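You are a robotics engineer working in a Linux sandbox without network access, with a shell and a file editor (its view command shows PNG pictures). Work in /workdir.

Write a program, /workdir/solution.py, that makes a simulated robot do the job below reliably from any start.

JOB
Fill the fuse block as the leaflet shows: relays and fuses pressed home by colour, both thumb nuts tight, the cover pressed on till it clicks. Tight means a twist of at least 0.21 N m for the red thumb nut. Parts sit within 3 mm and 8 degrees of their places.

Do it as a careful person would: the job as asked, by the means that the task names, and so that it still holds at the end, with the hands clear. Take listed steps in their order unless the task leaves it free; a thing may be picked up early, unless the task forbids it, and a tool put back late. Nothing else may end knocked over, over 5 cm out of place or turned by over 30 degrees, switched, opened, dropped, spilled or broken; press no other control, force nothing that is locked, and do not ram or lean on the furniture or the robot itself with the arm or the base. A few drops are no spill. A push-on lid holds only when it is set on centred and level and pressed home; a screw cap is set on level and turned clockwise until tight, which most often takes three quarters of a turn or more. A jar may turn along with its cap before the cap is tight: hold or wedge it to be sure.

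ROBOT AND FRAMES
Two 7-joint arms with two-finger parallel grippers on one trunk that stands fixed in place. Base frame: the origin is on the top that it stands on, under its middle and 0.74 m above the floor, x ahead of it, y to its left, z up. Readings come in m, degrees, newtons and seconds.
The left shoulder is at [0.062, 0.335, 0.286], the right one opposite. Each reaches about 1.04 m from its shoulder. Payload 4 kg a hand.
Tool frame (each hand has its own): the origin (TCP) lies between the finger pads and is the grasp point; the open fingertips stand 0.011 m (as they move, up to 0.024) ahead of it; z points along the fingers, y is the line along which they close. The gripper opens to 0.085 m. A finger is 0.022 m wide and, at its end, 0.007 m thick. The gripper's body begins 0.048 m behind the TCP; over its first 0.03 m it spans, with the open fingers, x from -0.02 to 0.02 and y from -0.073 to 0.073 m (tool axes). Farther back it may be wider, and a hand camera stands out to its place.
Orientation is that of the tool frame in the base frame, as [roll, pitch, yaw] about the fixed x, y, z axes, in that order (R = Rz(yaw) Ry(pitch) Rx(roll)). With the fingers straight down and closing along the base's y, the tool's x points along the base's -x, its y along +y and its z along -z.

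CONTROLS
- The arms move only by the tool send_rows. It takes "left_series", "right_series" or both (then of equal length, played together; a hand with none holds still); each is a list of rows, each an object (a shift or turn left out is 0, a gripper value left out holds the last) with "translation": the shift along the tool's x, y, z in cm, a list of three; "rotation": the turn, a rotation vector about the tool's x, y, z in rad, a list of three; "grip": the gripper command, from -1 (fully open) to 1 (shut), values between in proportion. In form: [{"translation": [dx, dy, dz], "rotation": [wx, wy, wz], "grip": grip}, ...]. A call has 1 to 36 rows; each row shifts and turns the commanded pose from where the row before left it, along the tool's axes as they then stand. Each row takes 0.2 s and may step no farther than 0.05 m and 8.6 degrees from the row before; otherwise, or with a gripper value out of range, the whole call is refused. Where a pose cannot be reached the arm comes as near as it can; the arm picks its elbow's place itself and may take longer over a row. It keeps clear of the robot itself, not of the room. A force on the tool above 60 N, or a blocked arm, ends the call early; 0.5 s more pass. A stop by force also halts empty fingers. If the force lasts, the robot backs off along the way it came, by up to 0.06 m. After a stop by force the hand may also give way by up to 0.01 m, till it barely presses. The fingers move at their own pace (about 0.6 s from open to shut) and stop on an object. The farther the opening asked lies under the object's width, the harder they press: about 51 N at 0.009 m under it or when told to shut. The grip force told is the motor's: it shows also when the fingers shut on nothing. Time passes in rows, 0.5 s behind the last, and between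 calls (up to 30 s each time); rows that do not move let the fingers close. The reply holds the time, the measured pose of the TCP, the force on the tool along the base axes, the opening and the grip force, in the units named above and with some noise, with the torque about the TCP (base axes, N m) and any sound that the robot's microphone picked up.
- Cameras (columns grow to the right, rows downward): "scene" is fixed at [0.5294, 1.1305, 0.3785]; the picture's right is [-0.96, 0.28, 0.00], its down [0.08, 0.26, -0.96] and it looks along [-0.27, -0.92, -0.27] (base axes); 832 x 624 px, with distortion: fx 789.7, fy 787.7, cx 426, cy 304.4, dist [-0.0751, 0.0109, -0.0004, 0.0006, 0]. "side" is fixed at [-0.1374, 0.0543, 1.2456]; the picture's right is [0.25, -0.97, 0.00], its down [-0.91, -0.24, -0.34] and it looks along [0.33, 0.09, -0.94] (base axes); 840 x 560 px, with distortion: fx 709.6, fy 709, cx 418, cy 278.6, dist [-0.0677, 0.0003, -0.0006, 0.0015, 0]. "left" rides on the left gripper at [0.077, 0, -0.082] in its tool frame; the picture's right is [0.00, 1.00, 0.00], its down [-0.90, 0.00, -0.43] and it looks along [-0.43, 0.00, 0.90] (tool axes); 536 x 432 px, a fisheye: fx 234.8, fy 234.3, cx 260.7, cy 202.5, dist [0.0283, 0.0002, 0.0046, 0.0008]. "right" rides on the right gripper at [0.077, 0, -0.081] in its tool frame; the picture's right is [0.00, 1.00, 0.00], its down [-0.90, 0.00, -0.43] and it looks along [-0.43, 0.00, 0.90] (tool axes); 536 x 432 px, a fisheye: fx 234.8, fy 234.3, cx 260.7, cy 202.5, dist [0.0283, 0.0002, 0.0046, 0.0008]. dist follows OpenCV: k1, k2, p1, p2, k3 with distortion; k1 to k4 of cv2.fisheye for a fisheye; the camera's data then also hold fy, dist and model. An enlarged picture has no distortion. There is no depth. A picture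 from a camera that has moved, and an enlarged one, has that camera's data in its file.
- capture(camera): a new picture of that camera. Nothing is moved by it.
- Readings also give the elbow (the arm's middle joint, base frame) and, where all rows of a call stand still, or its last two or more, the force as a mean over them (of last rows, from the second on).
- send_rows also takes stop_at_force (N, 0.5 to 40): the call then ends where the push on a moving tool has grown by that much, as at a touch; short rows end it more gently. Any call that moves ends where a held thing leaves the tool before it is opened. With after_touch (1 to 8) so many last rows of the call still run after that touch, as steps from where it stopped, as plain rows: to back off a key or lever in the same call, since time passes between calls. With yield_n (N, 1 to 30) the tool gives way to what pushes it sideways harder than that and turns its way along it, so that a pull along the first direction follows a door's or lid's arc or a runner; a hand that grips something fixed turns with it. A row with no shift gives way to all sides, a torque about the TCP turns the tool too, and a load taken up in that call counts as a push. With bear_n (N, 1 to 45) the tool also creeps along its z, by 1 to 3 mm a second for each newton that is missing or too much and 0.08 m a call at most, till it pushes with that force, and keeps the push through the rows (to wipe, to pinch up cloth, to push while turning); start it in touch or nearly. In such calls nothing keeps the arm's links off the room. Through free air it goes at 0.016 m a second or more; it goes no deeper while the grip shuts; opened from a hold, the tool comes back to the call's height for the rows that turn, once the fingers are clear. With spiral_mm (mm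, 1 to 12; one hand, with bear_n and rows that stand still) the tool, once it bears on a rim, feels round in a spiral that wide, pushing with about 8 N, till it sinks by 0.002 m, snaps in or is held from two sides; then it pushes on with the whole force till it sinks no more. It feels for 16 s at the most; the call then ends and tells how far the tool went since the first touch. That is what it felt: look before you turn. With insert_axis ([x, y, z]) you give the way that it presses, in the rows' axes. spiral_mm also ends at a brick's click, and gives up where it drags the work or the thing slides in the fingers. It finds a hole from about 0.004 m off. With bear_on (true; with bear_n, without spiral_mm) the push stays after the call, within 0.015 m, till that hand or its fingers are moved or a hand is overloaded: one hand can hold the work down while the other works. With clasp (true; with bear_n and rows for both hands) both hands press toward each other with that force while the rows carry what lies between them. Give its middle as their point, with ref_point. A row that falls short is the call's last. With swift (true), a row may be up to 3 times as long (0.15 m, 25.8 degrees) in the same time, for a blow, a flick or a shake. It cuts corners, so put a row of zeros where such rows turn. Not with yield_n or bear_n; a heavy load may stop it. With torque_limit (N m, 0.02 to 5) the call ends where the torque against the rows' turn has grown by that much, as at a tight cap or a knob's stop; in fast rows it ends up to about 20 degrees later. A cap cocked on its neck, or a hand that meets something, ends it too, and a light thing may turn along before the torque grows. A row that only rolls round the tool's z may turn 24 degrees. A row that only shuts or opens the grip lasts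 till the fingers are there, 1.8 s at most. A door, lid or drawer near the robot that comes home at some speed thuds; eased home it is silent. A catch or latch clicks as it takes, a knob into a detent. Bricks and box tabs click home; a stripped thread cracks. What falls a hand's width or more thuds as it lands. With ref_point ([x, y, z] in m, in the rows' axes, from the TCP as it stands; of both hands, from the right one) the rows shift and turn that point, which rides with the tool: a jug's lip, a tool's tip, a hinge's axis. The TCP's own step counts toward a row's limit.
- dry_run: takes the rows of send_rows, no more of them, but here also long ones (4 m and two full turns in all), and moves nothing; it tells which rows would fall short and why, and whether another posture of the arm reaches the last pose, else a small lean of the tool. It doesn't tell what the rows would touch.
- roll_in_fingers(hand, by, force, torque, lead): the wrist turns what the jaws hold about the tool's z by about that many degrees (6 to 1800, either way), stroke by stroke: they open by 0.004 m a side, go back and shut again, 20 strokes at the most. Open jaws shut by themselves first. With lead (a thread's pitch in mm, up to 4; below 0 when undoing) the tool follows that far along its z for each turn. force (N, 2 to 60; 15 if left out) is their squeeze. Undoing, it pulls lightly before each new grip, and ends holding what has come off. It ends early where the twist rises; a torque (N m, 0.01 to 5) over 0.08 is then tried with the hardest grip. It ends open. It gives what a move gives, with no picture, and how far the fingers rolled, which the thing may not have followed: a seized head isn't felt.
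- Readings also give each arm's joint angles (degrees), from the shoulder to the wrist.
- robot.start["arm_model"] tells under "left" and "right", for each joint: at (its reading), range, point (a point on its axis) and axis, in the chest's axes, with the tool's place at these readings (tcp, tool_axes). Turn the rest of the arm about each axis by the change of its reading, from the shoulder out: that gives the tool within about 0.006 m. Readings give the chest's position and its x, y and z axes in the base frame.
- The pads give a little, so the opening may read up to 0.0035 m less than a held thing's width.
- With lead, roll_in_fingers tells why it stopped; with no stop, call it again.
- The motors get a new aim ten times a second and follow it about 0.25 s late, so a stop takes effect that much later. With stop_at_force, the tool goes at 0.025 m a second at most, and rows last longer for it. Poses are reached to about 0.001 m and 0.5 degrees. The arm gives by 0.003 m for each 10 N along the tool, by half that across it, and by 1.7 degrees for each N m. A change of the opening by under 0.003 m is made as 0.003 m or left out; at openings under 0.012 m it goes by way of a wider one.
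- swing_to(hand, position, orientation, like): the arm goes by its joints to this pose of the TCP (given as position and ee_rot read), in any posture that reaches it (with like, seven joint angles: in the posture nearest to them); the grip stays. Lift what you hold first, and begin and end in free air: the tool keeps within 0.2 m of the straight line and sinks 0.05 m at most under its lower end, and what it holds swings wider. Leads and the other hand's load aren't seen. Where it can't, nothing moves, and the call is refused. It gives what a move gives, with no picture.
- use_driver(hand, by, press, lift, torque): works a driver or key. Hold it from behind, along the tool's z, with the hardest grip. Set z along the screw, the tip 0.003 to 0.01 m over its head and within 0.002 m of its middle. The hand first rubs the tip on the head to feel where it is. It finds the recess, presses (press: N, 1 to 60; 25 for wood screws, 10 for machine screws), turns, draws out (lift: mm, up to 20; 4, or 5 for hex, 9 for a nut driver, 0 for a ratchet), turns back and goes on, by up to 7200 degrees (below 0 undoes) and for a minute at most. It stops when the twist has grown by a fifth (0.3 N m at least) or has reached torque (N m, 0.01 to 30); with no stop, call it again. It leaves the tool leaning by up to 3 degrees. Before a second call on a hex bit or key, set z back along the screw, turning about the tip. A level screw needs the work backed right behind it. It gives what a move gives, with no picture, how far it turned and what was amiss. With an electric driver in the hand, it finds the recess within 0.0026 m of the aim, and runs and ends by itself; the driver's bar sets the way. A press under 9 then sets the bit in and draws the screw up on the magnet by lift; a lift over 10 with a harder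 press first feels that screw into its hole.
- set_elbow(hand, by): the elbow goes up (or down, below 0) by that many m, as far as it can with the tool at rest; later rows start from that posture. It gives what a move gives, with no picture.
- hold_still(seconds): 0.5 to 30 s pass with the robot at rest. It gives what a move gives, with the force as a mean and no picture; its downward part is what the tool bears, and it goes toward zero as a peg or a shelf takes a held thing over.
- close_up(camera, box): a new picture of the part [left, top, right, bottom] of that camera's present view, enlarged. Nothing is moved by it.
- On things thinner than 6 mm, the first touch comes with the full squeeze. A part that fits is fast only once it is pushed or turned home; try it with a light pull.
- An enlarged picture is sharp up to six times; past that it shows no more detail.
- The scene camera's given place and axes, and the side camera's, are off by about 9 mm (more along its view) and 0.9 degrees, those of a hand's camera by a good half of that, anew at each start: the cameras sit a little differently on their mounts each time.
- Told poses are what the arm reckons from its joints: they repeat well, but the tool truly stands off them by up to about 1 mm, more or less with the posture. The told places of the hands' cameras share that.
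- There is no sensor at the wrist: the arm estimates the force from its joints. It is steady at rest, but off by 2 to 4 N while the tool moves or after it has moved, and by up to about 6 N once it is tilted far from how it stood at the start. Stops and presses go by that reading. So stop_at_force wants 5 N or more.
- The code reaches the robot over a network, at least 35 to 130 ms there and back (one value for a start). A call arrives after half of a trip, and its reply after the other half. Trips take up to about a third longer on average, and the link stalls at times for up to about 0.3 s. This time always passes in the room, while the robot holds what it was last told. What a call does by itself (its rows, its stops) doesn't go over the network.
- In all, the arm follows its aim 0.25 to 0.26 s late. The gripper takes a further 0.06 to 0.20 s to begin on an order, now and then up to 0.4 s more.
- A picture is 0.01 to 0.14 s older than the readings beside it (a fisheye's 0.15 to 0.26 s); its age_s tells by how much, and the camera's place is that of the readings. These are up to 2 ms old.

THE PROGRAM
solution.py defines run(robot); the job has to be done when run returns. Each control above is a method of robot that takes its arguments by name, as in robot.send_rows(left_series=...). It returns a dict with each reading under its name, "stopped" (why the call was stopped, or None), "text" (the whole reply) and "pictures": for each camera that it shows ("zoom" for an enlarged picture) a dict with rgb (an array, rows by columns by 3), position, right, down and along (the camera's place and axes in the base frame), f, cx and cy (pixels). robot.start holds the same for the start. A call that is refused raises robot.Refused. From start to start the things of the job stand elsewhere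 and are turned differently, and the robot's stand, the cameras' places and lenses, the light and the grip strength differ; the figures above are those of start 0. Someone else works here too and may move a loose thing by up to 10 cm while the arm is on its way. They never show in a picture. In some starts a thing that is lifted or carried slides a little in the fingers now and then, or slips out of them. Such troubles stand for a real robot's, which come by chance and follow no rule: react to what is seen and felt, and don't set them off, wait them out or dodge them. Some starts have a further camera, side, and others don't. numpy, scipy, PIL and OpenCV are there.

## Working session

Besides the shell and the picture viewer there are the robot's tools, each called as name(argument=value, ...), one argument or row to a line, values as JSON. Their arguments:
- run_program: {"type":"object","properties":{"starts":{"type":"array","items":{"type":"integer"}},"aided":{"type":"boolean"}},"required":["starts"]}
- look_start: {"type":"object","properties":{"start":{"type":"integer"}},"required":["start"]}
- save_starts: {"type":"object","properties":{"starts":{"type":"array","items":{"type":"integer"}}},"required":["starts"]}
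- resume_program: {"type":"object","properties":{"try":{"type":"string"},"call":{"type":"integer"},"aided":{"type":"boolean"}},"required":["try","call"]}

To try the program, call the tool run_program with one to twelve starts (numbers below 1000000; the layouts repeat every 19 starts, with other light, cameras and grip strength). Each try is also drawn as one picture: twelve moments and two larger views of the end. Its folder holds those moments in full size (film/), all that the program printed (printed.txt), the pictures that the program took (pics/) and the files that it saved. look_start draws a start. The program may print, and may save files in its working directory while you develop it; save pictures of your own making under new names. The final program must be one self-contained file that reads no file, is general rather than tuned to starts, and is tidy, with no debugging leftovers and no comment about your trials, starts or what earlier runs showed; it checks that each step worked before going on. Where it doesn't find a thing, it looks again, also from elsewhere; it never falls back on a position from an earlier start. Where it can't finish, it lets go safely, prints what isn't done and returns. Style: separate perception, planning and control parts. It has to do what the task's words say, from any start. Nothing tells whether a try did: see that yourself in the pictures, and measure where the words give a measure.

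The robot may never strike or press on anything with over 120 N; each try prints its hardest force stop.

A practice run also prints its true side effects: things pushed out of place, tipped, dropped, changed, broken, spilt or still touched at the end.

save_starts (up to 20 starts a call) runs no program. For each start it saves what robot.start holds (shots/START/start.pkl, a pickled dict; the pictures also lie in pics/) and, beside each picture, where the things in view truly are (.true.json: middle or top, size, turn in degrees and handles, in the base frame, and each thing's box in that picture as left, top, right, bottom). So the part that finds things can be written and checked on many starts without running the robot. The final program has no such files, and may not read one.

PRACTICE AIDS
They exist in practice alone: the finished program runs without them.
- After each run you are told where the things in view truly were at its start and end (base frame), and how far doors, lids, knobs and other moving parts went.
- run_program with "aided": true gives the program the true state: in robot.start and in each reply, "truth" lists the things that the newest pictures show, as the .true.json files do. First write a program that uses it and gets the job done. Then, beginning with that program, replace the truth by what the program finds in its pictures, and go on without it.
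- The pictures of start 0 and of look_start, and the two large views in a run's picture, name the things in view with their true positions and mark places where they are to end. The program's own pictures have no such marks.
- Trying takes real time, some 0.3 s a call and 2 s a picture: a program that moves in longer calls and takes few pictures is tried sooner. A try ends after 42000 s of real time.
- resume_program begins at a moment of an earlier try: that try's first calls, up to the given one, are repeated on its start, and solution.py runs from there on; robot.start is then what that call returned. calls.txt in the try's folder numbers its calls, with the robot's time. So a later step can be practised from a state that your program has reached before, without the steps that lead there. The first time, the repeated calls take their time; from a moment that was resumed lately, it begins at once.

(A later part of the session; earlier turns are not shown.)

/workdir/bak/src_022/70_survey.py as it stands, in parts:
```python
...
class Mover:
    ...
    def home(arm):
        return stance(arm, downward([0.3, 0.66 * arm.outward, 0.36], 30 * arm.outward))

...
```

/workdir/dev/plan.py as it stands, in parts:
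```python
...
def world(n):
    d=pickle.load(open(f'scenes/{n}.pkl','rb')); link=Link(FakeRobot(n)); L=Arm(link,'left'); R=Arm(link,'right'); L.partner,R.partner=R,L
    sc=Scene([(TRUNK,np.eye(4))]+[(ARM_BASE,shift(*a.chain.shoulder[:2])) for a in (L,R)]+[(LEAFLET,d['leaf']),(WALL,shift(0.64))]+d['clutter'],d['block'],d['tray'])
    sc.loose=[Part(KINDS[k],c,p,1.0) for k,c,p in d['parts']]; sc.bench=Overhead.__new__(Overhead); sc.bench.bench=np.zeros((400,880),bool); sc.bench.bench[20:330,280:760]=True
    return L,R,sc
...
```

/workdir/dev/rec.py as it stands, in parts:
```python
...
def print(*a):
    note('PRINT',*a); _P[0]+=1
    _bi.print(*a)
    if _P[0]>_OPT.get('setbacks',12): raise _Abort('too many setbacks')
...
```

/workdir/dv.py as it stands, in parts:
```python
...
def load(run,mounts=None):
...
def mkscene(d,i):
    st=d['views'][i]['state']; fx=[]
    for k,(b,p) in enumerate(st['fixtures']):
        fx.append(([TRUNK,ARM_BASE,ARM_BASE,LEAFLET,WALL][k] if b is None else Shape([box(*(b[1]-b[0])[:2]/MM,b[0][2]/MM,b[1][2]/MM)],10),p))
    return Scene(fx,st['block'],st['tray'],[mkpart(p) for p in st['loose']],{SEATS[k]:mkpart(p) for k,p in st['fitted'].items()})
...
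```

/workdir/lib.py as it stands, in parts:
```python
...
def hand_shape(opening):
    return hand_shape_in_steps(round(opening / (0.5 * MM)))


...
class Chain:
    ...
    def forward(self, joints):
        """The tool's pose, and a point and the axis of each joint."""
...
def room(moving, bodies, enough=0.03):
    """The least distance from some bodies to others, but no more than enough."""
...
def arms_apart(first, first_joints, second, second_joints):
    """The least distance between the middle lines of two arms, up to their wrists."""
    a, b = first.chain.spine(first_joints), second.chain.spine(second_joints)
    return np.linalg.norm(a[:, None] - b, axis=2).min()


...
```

```bash
cd /workdir && F='snapshot|   press|held err|lowered|send_rows.*stop_at|roll_in'
./lg 030_start85 170 "$F" | grep -A75 -m1 "red blade"; grep -h -E "lowered|felt" runs/030*/log.txt | awk '{$1=$2=$3="";print}' | sort | uniq -c | sort -k2 | awk '{printf "%s; ", $0}' | tr -s ' ' | cut -c1-4500
```

```text
#532 t1372 v105 pick_for == red blade fuse (10 A): left move at [ 0.13  -0.079  0.024] q0.91 up 1.00 lean 0 gripcost 0.2 
#544 t1395 v107 shut left w 5.3 for 5.1
#545 t1398 v107 resting_place [0.33  0.01  0.013] 
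#551 t1407 v108 pick_for == red blade fuse (10 A): right pass at [0.342 0.009 0.003] q0.96 up -0.00 lean 0 gripcost 4.1 
#563 t1428 v110 shut right w 18.5 for 18.2
#570 t1450 v112 measure_load right 2 moved [ 0.3  0.1 -0.7] ang 0.6 q 0.86
#573 t1452 v114 measure_load right 2 moved [-0.1  0.1  0.2] ang 0.6 q 0.88
#576 t1456 v114 shut left w 5.3 for 5.1
#582 t1470 v115 measure_load left 1 moved [-0.2  0.4 -0. ] ang 0.5 q 0.86
#582 t1470 v115 line_up 10 A left lean 50 block [ 0.3 -0.5 -0. ]
#588 t1477 v115 felt (0, 0) sunk 2.5 [-0.2  0.1  5.1]
#591 t1481 v115     send_rows left F [1.9, -3.4, 22.0] w 0.0053 heard: snap
#595 t1485 v116 look_at red blade fuse off [-0.1  0.1 -0.2] ang 0.3 q 0.97
#595 t1485 v116 pick_for == blue blade fuse (15 A): right fit at [ 0.132 -0.108  0.024] q0.97 up 1.00 lean 40 gripcost 14.5 
#605 t1500 v118 shut right w 5.3 for 5.1
#606 t1501 v118     send_rows right F [2.0, -1.3, 1.7] w 0.0 stopped in row 8 (right hand): the held thing left the tool; the commanded pose is now the measured one
#606 t1501 v118 PRINT blue blade fuse (15 A): the blue blade fuse has slipped out of the right hand
#606 t1501 v118 pick_for == blue blade fuse (15 A): right move at [0.2   0.084 0.003] q0.83 up -0.00 lean 0 gripcost 1.1 
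#616 t1515 v120 shut right w 19.1 for 19.2
#617 t1517 v120 resting_place [0.33  0.01  0.003] 
#623 t1526 v121 pick_for == blue blade fuse (15 A): left pass at [0.33  0.011 0.003] q0.93 up 0.01 lean 0 gripcost 4.2 
#635 t1550 v123 shut left w 18.5 for 18.2
#642 t1564 v125 measure_load left 2 moved [-0.1  0.1 -0.3] ang 1.9 q 0.91
#645 t1566 v127 measure_load left 2 moved [ 0.  0. -0.] ang 0.1 q 0.92
#648 t1570 v127 shut right w 5.3 for 5.1
#657 t1592 v128 measure_load right 1 moved [1.  0.2 0.8] ang 1.0 q 0.85
#657 t1592 v128 line_up 15 A right lean 40 block [ 0.3 -0.3  0. ]
#663 t1599 v128 felt (0, 0) sunk 1.9 [-0.1  0.1  4.6]
#666 t1603 v128     send_rows right F [1.7, 0.7, 21.6] w 0.0053 heard: snap
#670 t1607 v129 look_at blue blade fuse off [-0.2 -0.   0.4] ang 1.0 q 0.98
#670 t1607 v129 pick_for == beige blade fuse (5 A): right fit at [ 0.135 -0.136  0.024] q0.93 up 1.00 lean 30 gripcost 11.0 
#680 t1624 v131 shut right w 5.3 for 5.1
#685 t1637 v132 measure_load right 1 moved [0.  0.1 0.1] ang 0.6 q 0.78
#685 t1637 v132 line_up 5 A right lean 30 block [-0.   0.8  0. ]
#691 t1645 v132 felt (0, 0) sunk 1.7 [-0.1 -0.2  5.5]
#695 t1651 v132     send_rows right F [0.9, -3.0, 34.2] w 0.0053 heard: snap
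#699 t1655 v133 look_at beige blade fuse off [-0.3 -0.1  0.2] ang 0.8 q 0.88
#699 t1655 v133 pick_for == yellow blade fuse (20 A): left fit at [ 0.125 -0.022  0.024] q0.95 up 1.00 lean 40 gripcost 14.5 
#712 t1690 v135 shut left w 5.3 for 5.1
#716 t1697 v136 measure_load left 1 moved [0.1 0.1 0. ] ang 0.7 q 0.84
#716 t1697 v136 line_up 20 A left lean 40 block [-0.1  1.3  0. ]
#722 t1704 v136 felt (0, 0) sunk 3.4 [0.2 0.1 3.6]
#725 t1708 v136     send_rows left F [1.6, 0.9, 28.3] w 0.0053 heard: snap
#729 t1712 v137 look_at yellow blade fuse off [ 0.1  0.1 -0.2] ang 1.4 q 0.92
#769 t1763 v150 pick_for == blue blade fuse (15 A): left pass at [ 0.062 -0.1    0.003] q0.84 up 0.00 lean 0 gripcost 4.2 
#783 t1793 v152 shut left w 18.5 for 18.2
#792 t1810 v154 measure_load left 2 moved [-0.1  0.2 -0.2] ang 2.2 q 0.87
#795 t1812 v156 measure_load left 2 moved [-0.2 -0.   0.3] ang 0.3 q 0.86
#798 t1816 v156 shut right w 5.3 for 5.1
#805 t1836 v157 measure_load right 1 moved [ 0.4 -0.   0.3] ang 0.9 q 0.59
#805 t1836 v157 line_up 15 A right lean 0 block [ 0.2 -0.3 -0. ]
#811 t1843 v157 felt (0, 0) sunk 2.7 [ 0.  -0.1  4.9]
#815 t1848 v157     send_rows right F [0.9, 2.6, 29.2] w 0.0053 heard: snap
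#819 t1852 v158 look_at blue blade fuse off [-0.1 -0.   0.1] ang 0.5 q 0.95
#819 t1852 v158 pick_for == green blade fuse (30 A): right fit at [ 0.128 -0.05   0.024] q0.85 up 1.00 lean 0 gripcost 0.3 
#828 t1870 v160 shut right w 5.3 for 5.1
#832 t1877 v161 measure_load right 1 moved [-0.1 -0.7 -0.1] ang 0.6 q 0.71
#832 t1877 v161 line_up 30 A right lean 0 block None
#838 t1884 v161 felt (0, 0) sunk 3.0 [-0.2 -0.   3.6]
#841 t1889 v161     send_rows right F [0.4, 0.0, 24.7] w 0.0053 heard: snap
#845 t1892 v162 look_at green blade fuse off [ 0.4  0.  -0.2] ang 0.6 q 0.96
#845 t1892 v162 pick_for == black cover (top): left fit at [0.199 0.552 0.065] q0.85 up 1.00 lean 30 gripcost 10.2 
#854 t1904 v164 shut left w 14.1 for 13.0
#861 t1922 v165 measure_load left 1 moved [-0.4  0.1 -1. ] ang 0.6 q 0.80
#861 t1922 v165 line_up top left lean 30 block None
#863 t1925 v165     send_rows left bear_n=10 F [0.9, 5.0, 8.1] w 0.0141
#866 t1929 v165     send_rows left F [-0.8, 2.1, 20.9] w 0.0141 heard: snap
#870 t1933 v166 look_at black cover off [-0.2  0.   1. ] ang 0.2 q 0.86
#873 t1940 v166 PRINT The fuse block is filled and covered.
#873 t1940 v166 END real 1923 cpu 100
 1 felt (0, 0) sunk 1.1 [-0.1 0.2 7.1]; 1 felt (0, 0) sunk 1.4 [0.5 0.3 4.7]; 1 felt (0, 0) sunk 1.7 [-0.1 -0.2 5.5]; 1 felt (0, 0) sunk 1.9 [ 0.4 -0.2 5.7]; 1 felt (0, 0) sunk 1.9 [ 0.9 -0.2 4.8]; 1 felt (0, 0) sunk 1.9 [-0.1 0.1 4.6]; 1 felt (0, 0) sunk 2.0 [ 0.2 -0.3 4. ]; 1 felt (0, 0) sunk 2.1 [0.6 0.6 5.8]; 1 felt (0, 0) sunk 2.2 [ 0.2 -0.2 3.8]; 1 felt (0, 0) sunk 2.3 [ 0.2 -0.4 4.9]; 1 felt (0, 0) sunk 2.4 [-0.2 0.7 6. ]; 1 felt (0, 0) sunk 2.5 [ 0.4 -0.7 3.3]; 1 felt (0, 0) sunk 2.5 [-0.2 0.1 5.1]; 1 felt (0, 0) sunk 2.7 [ 0. -0.1 4.9]; 1 felt (0, 0) sunk 3.0 [-0.2 -0. 3.6]; 1 felt (0, 0) sunk 3.0 [0.2 0.3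 4.3]; 1 felt (0, 0) sunk 3.4 [0.2 0.1 3.6]; 1 felt (0, 0) sunk 3.4 [0.4 0.1 2.8]; 1 felt (0, 0) sunk 3.6 [ 0.4 -0.3 3.6]; 1 felt (0, 0) sunk 3.7 [0.3 0.2 3.2]; 1 lowered [ 0. -0.2 6.4]; 1 lowered [ 0. -1. 6.1]; 1 lowered [ 0.1 -0. 6.9]; 1 lowered [ 0.1 -0.4 1.4]; 1 lowered [ 0.1 -0.9 5.4]; 1 lowered [ 0.2 -0. 8.1]; 1 lowered [ 0.2 -0.1 10.2]; 1 lowered [ 0.2 -0.2 5.7]; 1 lowered [ 0.2 -0.3 1.1]; 1 lowered [ 0.2 0.5 10.4]; 1 lowered [ 0.2 0.5 11. ]; 1 lowered [ 0.3 -0. 8. ]; 1 lowered [ 0.3 -0.1 1.9]; 1 lowered [ 0.3 -0.3 8. ]; 1 lowered [ 0.3 0.5 10.8]; 1 lowered [ 0.4 -0.1 6.5]; 1 lowered [ 0.5 -0.2 8.8]; 1 lowered [ 0.9 -0.2 6.6]; 1 lowered [ 1.6 -0.3 4.5]; 1 lowered [-0. -0.2 5.6]; 1 lowered [-0. 0. 2.]; 1 lowered [-0. 0.1 4.9]; 1 lowered [-0. 0.2 4.2]; 1 lowered [-0.1 -0. 7.8]; 1 lowered [-0.1 0.5 5.9]; 1 lowered [-0.1 0.6 8.3]; 1 lowered [-0.1 0.7 2.6]; 1 lowered [-0.2 -1.2 7. ]; 1 lowered [-0.2 0.1 6.3]; 1 lowered [-0.2 0.5 5.3]; 1 lowered [-0.3 -0.8 5.5]; 1 lowered [-0.4 0.1 7.7]; 1 lowered [-0.9 0.5 7.5]; 1 lowered [0.1 0.2 6.4]; 1 lowered [0.1 0.2 7. ]; 1 lowered [0.1 0.5 7.7]; 1 lowered [0.1 0.7 6.7]; 1 lowered [0.1 1.4 6.8]; 1 lowered [0.2 0. 5.8]; 1 lowered [0.2 0.1 6.6]; 1 lowered [0.2 0.4 5.8]; 1 lowered [0.2 0.5 6.6]; 1 lowered [0.2 0.6 6.1]; 1 lowered [0.3 0.2 5.7]; 1 lowered [0.3 0.7 5.5]; 1 lowered [0.3 0.8 6.4]; 1 lowered [0.4 0. 7.7]; 2 lowered [0.4 0.3 5.2]; 1 lowered [0.4 0.5 8.7]; 1 lowered [0.5 0.2 4.7]; 1 lowered [0.6 0.4 6.8]; 1 lowered [0.6 1.3 6.1]; 1 lowered [1.7 0.3 5.7]; 1 lowered [3.1 0. 3.9]; 
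```

```bash
cd /workdir && grep -h REFUSED runs/030*/log.txt | awk '{$1=$2=$3="";print}' | sed 's/swing_to was.*//' | tr -s ' ' | sort | uniq -c; ./py - <<E
from dev.emul import *
L,R,_=world(9); print(L.chain.low,L.chain.high)
d=pickle.load(open('runs/030_start89/rec.pkl','rb')); sc=mkscene(d,103)
for q in ([57,63,-40,82,32,95,164],[54,57,-20,83,8,87,164],[10,51,0,93,-47,65,142],[-13,21,-20,111,-29,64,163],[14,33,0,120,-76,45,-39]):
    T,pts,_=R.chain.forward(np.array(q,float)); print(q,T[:3,3],'z',T[:3,2],'x',T[:3,0],'wrist',pts[5],'apart',arms_apart(R,np.array(q,float),L,L.home.joints),[round(room([(hand_shape(0.02),T)],[f],0.1)*1000) for f in sc.fixtures])
for run,ids in (('030_start91',(111,119,126)),('030_start82',(97,35))):
    d=pickle.load(open(f'runs/{run}/rec.pkl','rb'))
    for i in ids: r=d['views'][i]; print(run,i,r['side'],r['tag'],r['joints'],r['tool'][:3,3],r['partner'][1][:3,3])
E
```

```text
      1  REFUSED left [ 0.359 -0.016 0.22 ] [ 35. 11. 0. 129. -71. 22. -101.] 
      1  REFUSED left [ 0.405 -0.024 0.22 ] [ 38. 18. -0. 108. -22. 36. -150.] 
      2  REFUSED left [0.389 0.092 0.084] [ 9. 35. 0. 128. -77. 37. 152.] 
      2  REFUSED left [0.42 0.001 0.149] [ 17. 32. 0. 119. -77. 44. 138.] 
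      6  REFUSED left [0.42 0.02 0.142] [ 14. 33. 0. 120. -76. 45. -39.] 
      6  REFUSED right [ 0.18 -0.008 0.075] [ 57. 63. -40. 82. 32. 95. 164.] 
      7  REFUSED right [ 0.186 -0.017 0.075] [ 54. 57. -20. 83. 8. 87. 164.] 
      1  REFUSED right [ 0.365 -0.157 0.22 ] [-13. 21. -20. 111. -29. 64. 163.] 
      3  REFUSED right [ 0.42 -0.02 0.142] [ 14. 33. 0. 120. -76. 45. -39.] 
      3  REFUSED right [ 0.456 -0.052 0.077] [ 10. 51. 0. 93. -47. 65. 142.] 
      1  REFUSED right [0.421 0.01 0.22 ] [ 28. 16. 0. 120. -64. 28. -103.] 
[-175. -126. -175.    2. -175. -117. -175.] [175. 126. 175. 145. 175. 117. 175.]
[57, 63, -40, 82, 32, 95, 164] [ 0.18 -0.01  0.07] z [ 0.   -0.71 -0.71] x [ 0.   -0.71  0.71] wrist [0.18 0.21 0.29] apart 0.17036185366362383 [36, 38, 100, 100, 100, 100]
[54, 57, -20, 83, 8, 87, 164] [ 0.18 -0.02  0.08] z [-0.36 -0.61 -0.71] x [-0.35 -0.61  0.71] wrist [0.29 0.17 0.29] apart 0.2863514637539576 [58, 100, 100, 100, 100, 100]
[10, 51, 0, 93, -47, 65, 142] [ 0.45 -0.05  0.08] z [-0.36  0.61 -0.71] x [-0.35  0.61  0.71] wrist [ 0.56 -0.24  0.3 ] apart 0.6573369884027058 [100, 100, 100, 38, 32, 100]
[-13, 21, -20, 111, -29, 64, 163] [ 0.36 -0.15  0.22] z [-0.24  0.52 -0.82] x [-0.83  0.32  0.45] wrist [ 0.44 -0.31  0.48] apart 0.6567453339967286 [100, 100, 100, 100, 100, 100]
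[14, 33, 0, 120, -76, 45, -39] [ 0.42 -0.02  0.14] z [-0.    0.71 -0.71] x [-0.   -0.71 -0.71] wrist [ 0.42 -0.24  0.36] apart 0.5829778555018648 [100, 100, 100, 82, 100, 100]
030_start91 111 left take_up [ 63.4  42.2 -19.  101.4  20.3  39.9  27.1] [ 0.17 -0.12  0.05] [ 0.3  -0.66  0.36]
030_start91 119 right take_up [-95.6  46.3   0.6 131.1 -14.3  47.7  -0.5] [ 0.1  -0.44  0.04] [0.42 0.07 0.19]
030_start91 126 right take_up [48.5 49.7 -2.  79.8  2.3 50.5 73. ] [0.42 0.1  0.05] [0.3  0.66 0.36]
030_start82 97 left take_up [ 49.2  44.8  -1.4  90.8   1.3  44.3 145.7] [ 0.39 -0.07  0.05] [ 0.3  -0.66  0.36]
030_start82 35 right hand_over [  4.8  23.9  -1.5 118.4 -61.5  52.2  39.8] [ 0.42 -0.07  0.2 ] [0.42 0.   0.15]
```

```bash
cd /workdir && ls && wc -l src/*
```

```text
bak
base.py
build.py
cal14.npy
dev
dim.py
dump.py
dv.py
ed.py
final.py
kin.py
kin2.py
lg
lib.py
meas.py
mont.py
old
pics
py
runs
scenes
shots
showv.py
solution.py
src
start0
sweep.py
v
    32 src/00_head.py
    71 src/10_frames.py
   250 src/20_things.py
    23 src/22_hand.py
    92 src/30_view.py
   143 src/32_fit.py
   137 src/34_overview.py
    83 src/36_slots.py
   295 src/38_parts.py
    32 src/39_scene.py
   102 src/40_kin.py
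   138 src/42_route.py
   339 src/44_grips.py
   180 src/60_control.py
   192 src/70_survey.py
   173 src/72_handling.py
   144 src/74_fitting.py
    67 src/80_job.py
  2493 total
```

```bash
cd /workdir && cat src/72_handling.py
```

```text
# ======================================================================================
# Control: taking parts up, passing them on and setting them down
# ======================================================================================

TOUCH = 14      # the force at which a careful approach stops
DRAGGING = 8    # the force with which a fingertip presses on a part that it drags


class Handler:
    """Brings a part into a hand, in a grip with which it can be fitted."""

    def __init__(self, scene, planner, mover, surveyor):
        self.scene, self.planner, self.mover, self.surveyor = scene, planner, mover, surveyor

    def fetch(self, seat):
        """Returns the arm that then holds the part for a seat."""
        for _ in range(4):
            pick = self.approach(seat)
            if pick.purpose == 'drag':
                self.drag(pick)
                continue
            self.take_up(pick)
            if pick.purpose == 'fit':
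                return pick.arm
            if pick.purpose == 'pass':
                self.hand_over(pick.arm, seat)
                return pick.arm.partner
            self.set_down(pick.arm, seat)
        raise Setback('the part does not come to lie where it can be gripped')

    def approach(self, seat):
        """Hover over a part for the seat until a close look agrees with the plan."""
        for _ in range(4):
            pick = self.planner.pick_for(seat)
            if pick is None:
                self.surveyor.look_again(self.scene.loose_for(seat)[0])
                raise Setback('the fingers find no room at the part')
            arm, planned = pick.arm, pick.pose
            arm.grip(pick.grip.opening)
            self.mover.go(stance(arm, pick.drawn_back(HOVER)))
            arm.settle()
            self.surveyor.take_in(close_look(arm, pick.part, 0.13), pick.part)
            if pick.part not in self.scene.loose:
                raise Setback(f'the {pick.part} is no longer where it was')
            if pick := self.planner.adjusted(pick, planned):
                distance, angle = gap_between(pick.pose, planned)
                if distance < 8 * MM and angle < 15:
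                    return pick
        raise Setback('the part does not lie as it seemed to')

    def drag(self, pick):
        """Press on a part with the shut fingers, draw it into the open and look where it has come to."""
        arm, (way, _) = pick.arm, self.planner.drag_way(pick)
        if way is None:
            raise Setback(f'there is no way to drag the {pick.part} clear')
        with arm.reaching_in(pick.way_out):
            arm.slide(pick.drawn_back(12 * MM), 0.02)
            arm.slide(pick.pose, 4 * MM, rest=1, stop_at_force=TOUCH)
            pressing = arm.chain.sag(arm.joints, -DRAGGING * UP) @ shift(z=-0.5 * MM) @ pick.pose
            arm.follow([pressing] * 2 + straight(pressing, frame(way) @ pressing, 4 * MM))
        pick.part.pose, pick.part.views = frame(way) @ pick.part.pose, []
        arm.grip(0.04)
        self.surveyor.take_in(close_look(arm, pick.part, 0.13), pick.part)

    def take_up(self, pick):
        arm, part = pick.arm, pick.part
        with arm.reaching_in(pick.way_out):
            arm.slide(pick.drawn_back(25 * MM), 0.02, rest=2)
            if refit(part, close_look(arm, part, 0.06), self.scene, closely=True) is False:
                self.scene.loose.remove(part)
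                raise Setback(f'the {part} is no longer where it was')
            pick = self.planner.adjusted(pick, pick.pose) or pick
            self.scene.loose.remove(part)
            self.close_in(arm, pick.drawn_back(12 * MM), part, pick.grip)
        check_hold(arm)

    @staticmethod
    def close_in(arm, standoff, part, grip):
        """Go from a pose just short of a part to a grip on it, and shut the jaws."""
        arm.slide(standoff, 7 * MM)
        arm.slide(part.pose @ grip.pose, 4 * MM, rest=1, stop_at_force=TOUCH)
        arm.grip(0)
        note('shut', arm.side, 'w %.1f for %.1f' % (arm.opening / MM, grip.width / MM))
        if abs(arm.opening - grip.width) > 2.5 * MM:
            arm.grip(max(grip.opening, arm.opening + 4 * MM))
            raise Setback(f'the {arm.side} hand did not get hold of the {part}')
        arm.load, arm.load_width = replace(part, pose=invert(arm.pose) @ part.pose, views=[]), grip.width
        arm.load.pose = between_pads(arm.load)

    def hand_over(self, giver, seat):
        taker, ways = giver.partner, self.planner.fitting_ways(seat)[giver.partner]
        for _ in range(3):
            offer, grip = self.planner.meeting(giver, giver.load_grip, ways)
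            self.mover.go(stance(giver, offer @ giver.load_grip.pose))
            check_hold(giver)
            taker.grip(grip.opening)
            planned = giver.load_in_place.pose @ grip.pose
            self.mover.go(stance(taker, backed(planned, HOVER)), alone=False)
            taker.settle()
            measure_load(giver, (giver, taker))
            with taker.reaching_in(-planned[:3, 2]):
                if self.take_over(giver, ways, planned):
                    return check_hold(taker)
        raise Setback('the hands do not come together')

    def take_over(self, giver, ways, planned):
        """Tells whether the other hand took the part from a hand, with its tool near a planned pose."""
        taker = giver.partner
        for last_look in (False, True):
            part, grip = giver.load_in_place, self.planner.taking(giver, ways, planned)
            if grip is None:
                return False
            if not last_look:
                taker.slide(backed(part.pose @ grip.pose, 25 * MM), 0.02, rest=2)
                measure_load(giver, (giver, taker))
        self.close_in(taker, backed(part.pose @ grip.pose, 10 * MM), part, grip)
        giver.grip(giver.load_grip.opening)
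        giver.load = None
        giver.withdraw(-giver.aim[:3, 2], HOVER)
        return True

    def inspect(self, arm):
        """Show the part in a hand to the other one's camera, to learn just how it lies in the fingers."""
        showing, looking = self.planner.showing(arm)
        self.mover.go(stance(arm, showing))
        check_hold(arm)
        self.mover.go(stance(arm.partner, looking), alone=False)
        arm.partner.settle()
        measure_load(arm, (arm, arm.partner))

    def set_down(self, arm, seat):
        """Lay the part in a hand on the bare bench, and look how it has come to rest."""
        place = self.planner.resting_place(arm, seat)
        self.mover.go(stance(arm, place.drawn_back(HOVER)))
        check_hold(arm)
        with arm.reaching_in(place.way_out):
            arm.slide(place.drawn_back(15 * MM), 0.02)
            arm.follow(straight(arm.aim, place.pose, 3 * MM), stop_at_force=TOUCH)
            arm.grip(place.grip.opening)
            arm.load = None
        if place.part.kind is COVER:
            self.scene.loose.append(place.part)
        self.surveyor.take_in(close_look(arm, place.part, 0.13))


def check_hold(arm):
    if not arm.holding:
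        raise Setback(f'the {arm.load} has slipped out of the {arm.side} hand')


def close_look(arm, part, width):
    """A view of a part's body, at least that wide."""
    return arm.close_view(part.middle, max(width, 2.6 * min(part.kind.shape.radius, 0.09)))


def measure_load(arm, onlookers, width=0.06):
    """Look with the cameras of some arms how a part lies in a hand.

    Returns the last view, and whether the part still lay as it was thought to.
    """
    check_hold(arm)
    part = arm.load_in_place
    views = [close_look(onlooker, part, width) for onlooker in onlookers]
    pose, quality = fit_held(part, arm.pose, views)
    note('measure_load', arm.side, len(views), 'moved', (carry(invert(arm.pose), replace(part, pose=pose).middle) - arm.load.middle) / MM, 'ang %.1f q %.2f' % (gap_between(pose, part.pose)[1], quality))
    if quality < 0.5 and len(views) > 1:
        raise Setback(f'it is not to be seen how the {part} lies in the fingers')
    if part.kind is RELAY:
        pose = first_of(stripe_turned(replace(part, pose=pose), views[-1]), pose)
    moved = np.linalg.norm(carry(pose, part.kind.shape.middle) - part.middle)
    if quality > 0.5:
        arm.load.pose = invert(arm.pose) @ pose
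    return views[-1], quality > 0.5 and moved < 1.6 * MM and gap_between(pose, part.pose)[1] < 5
```

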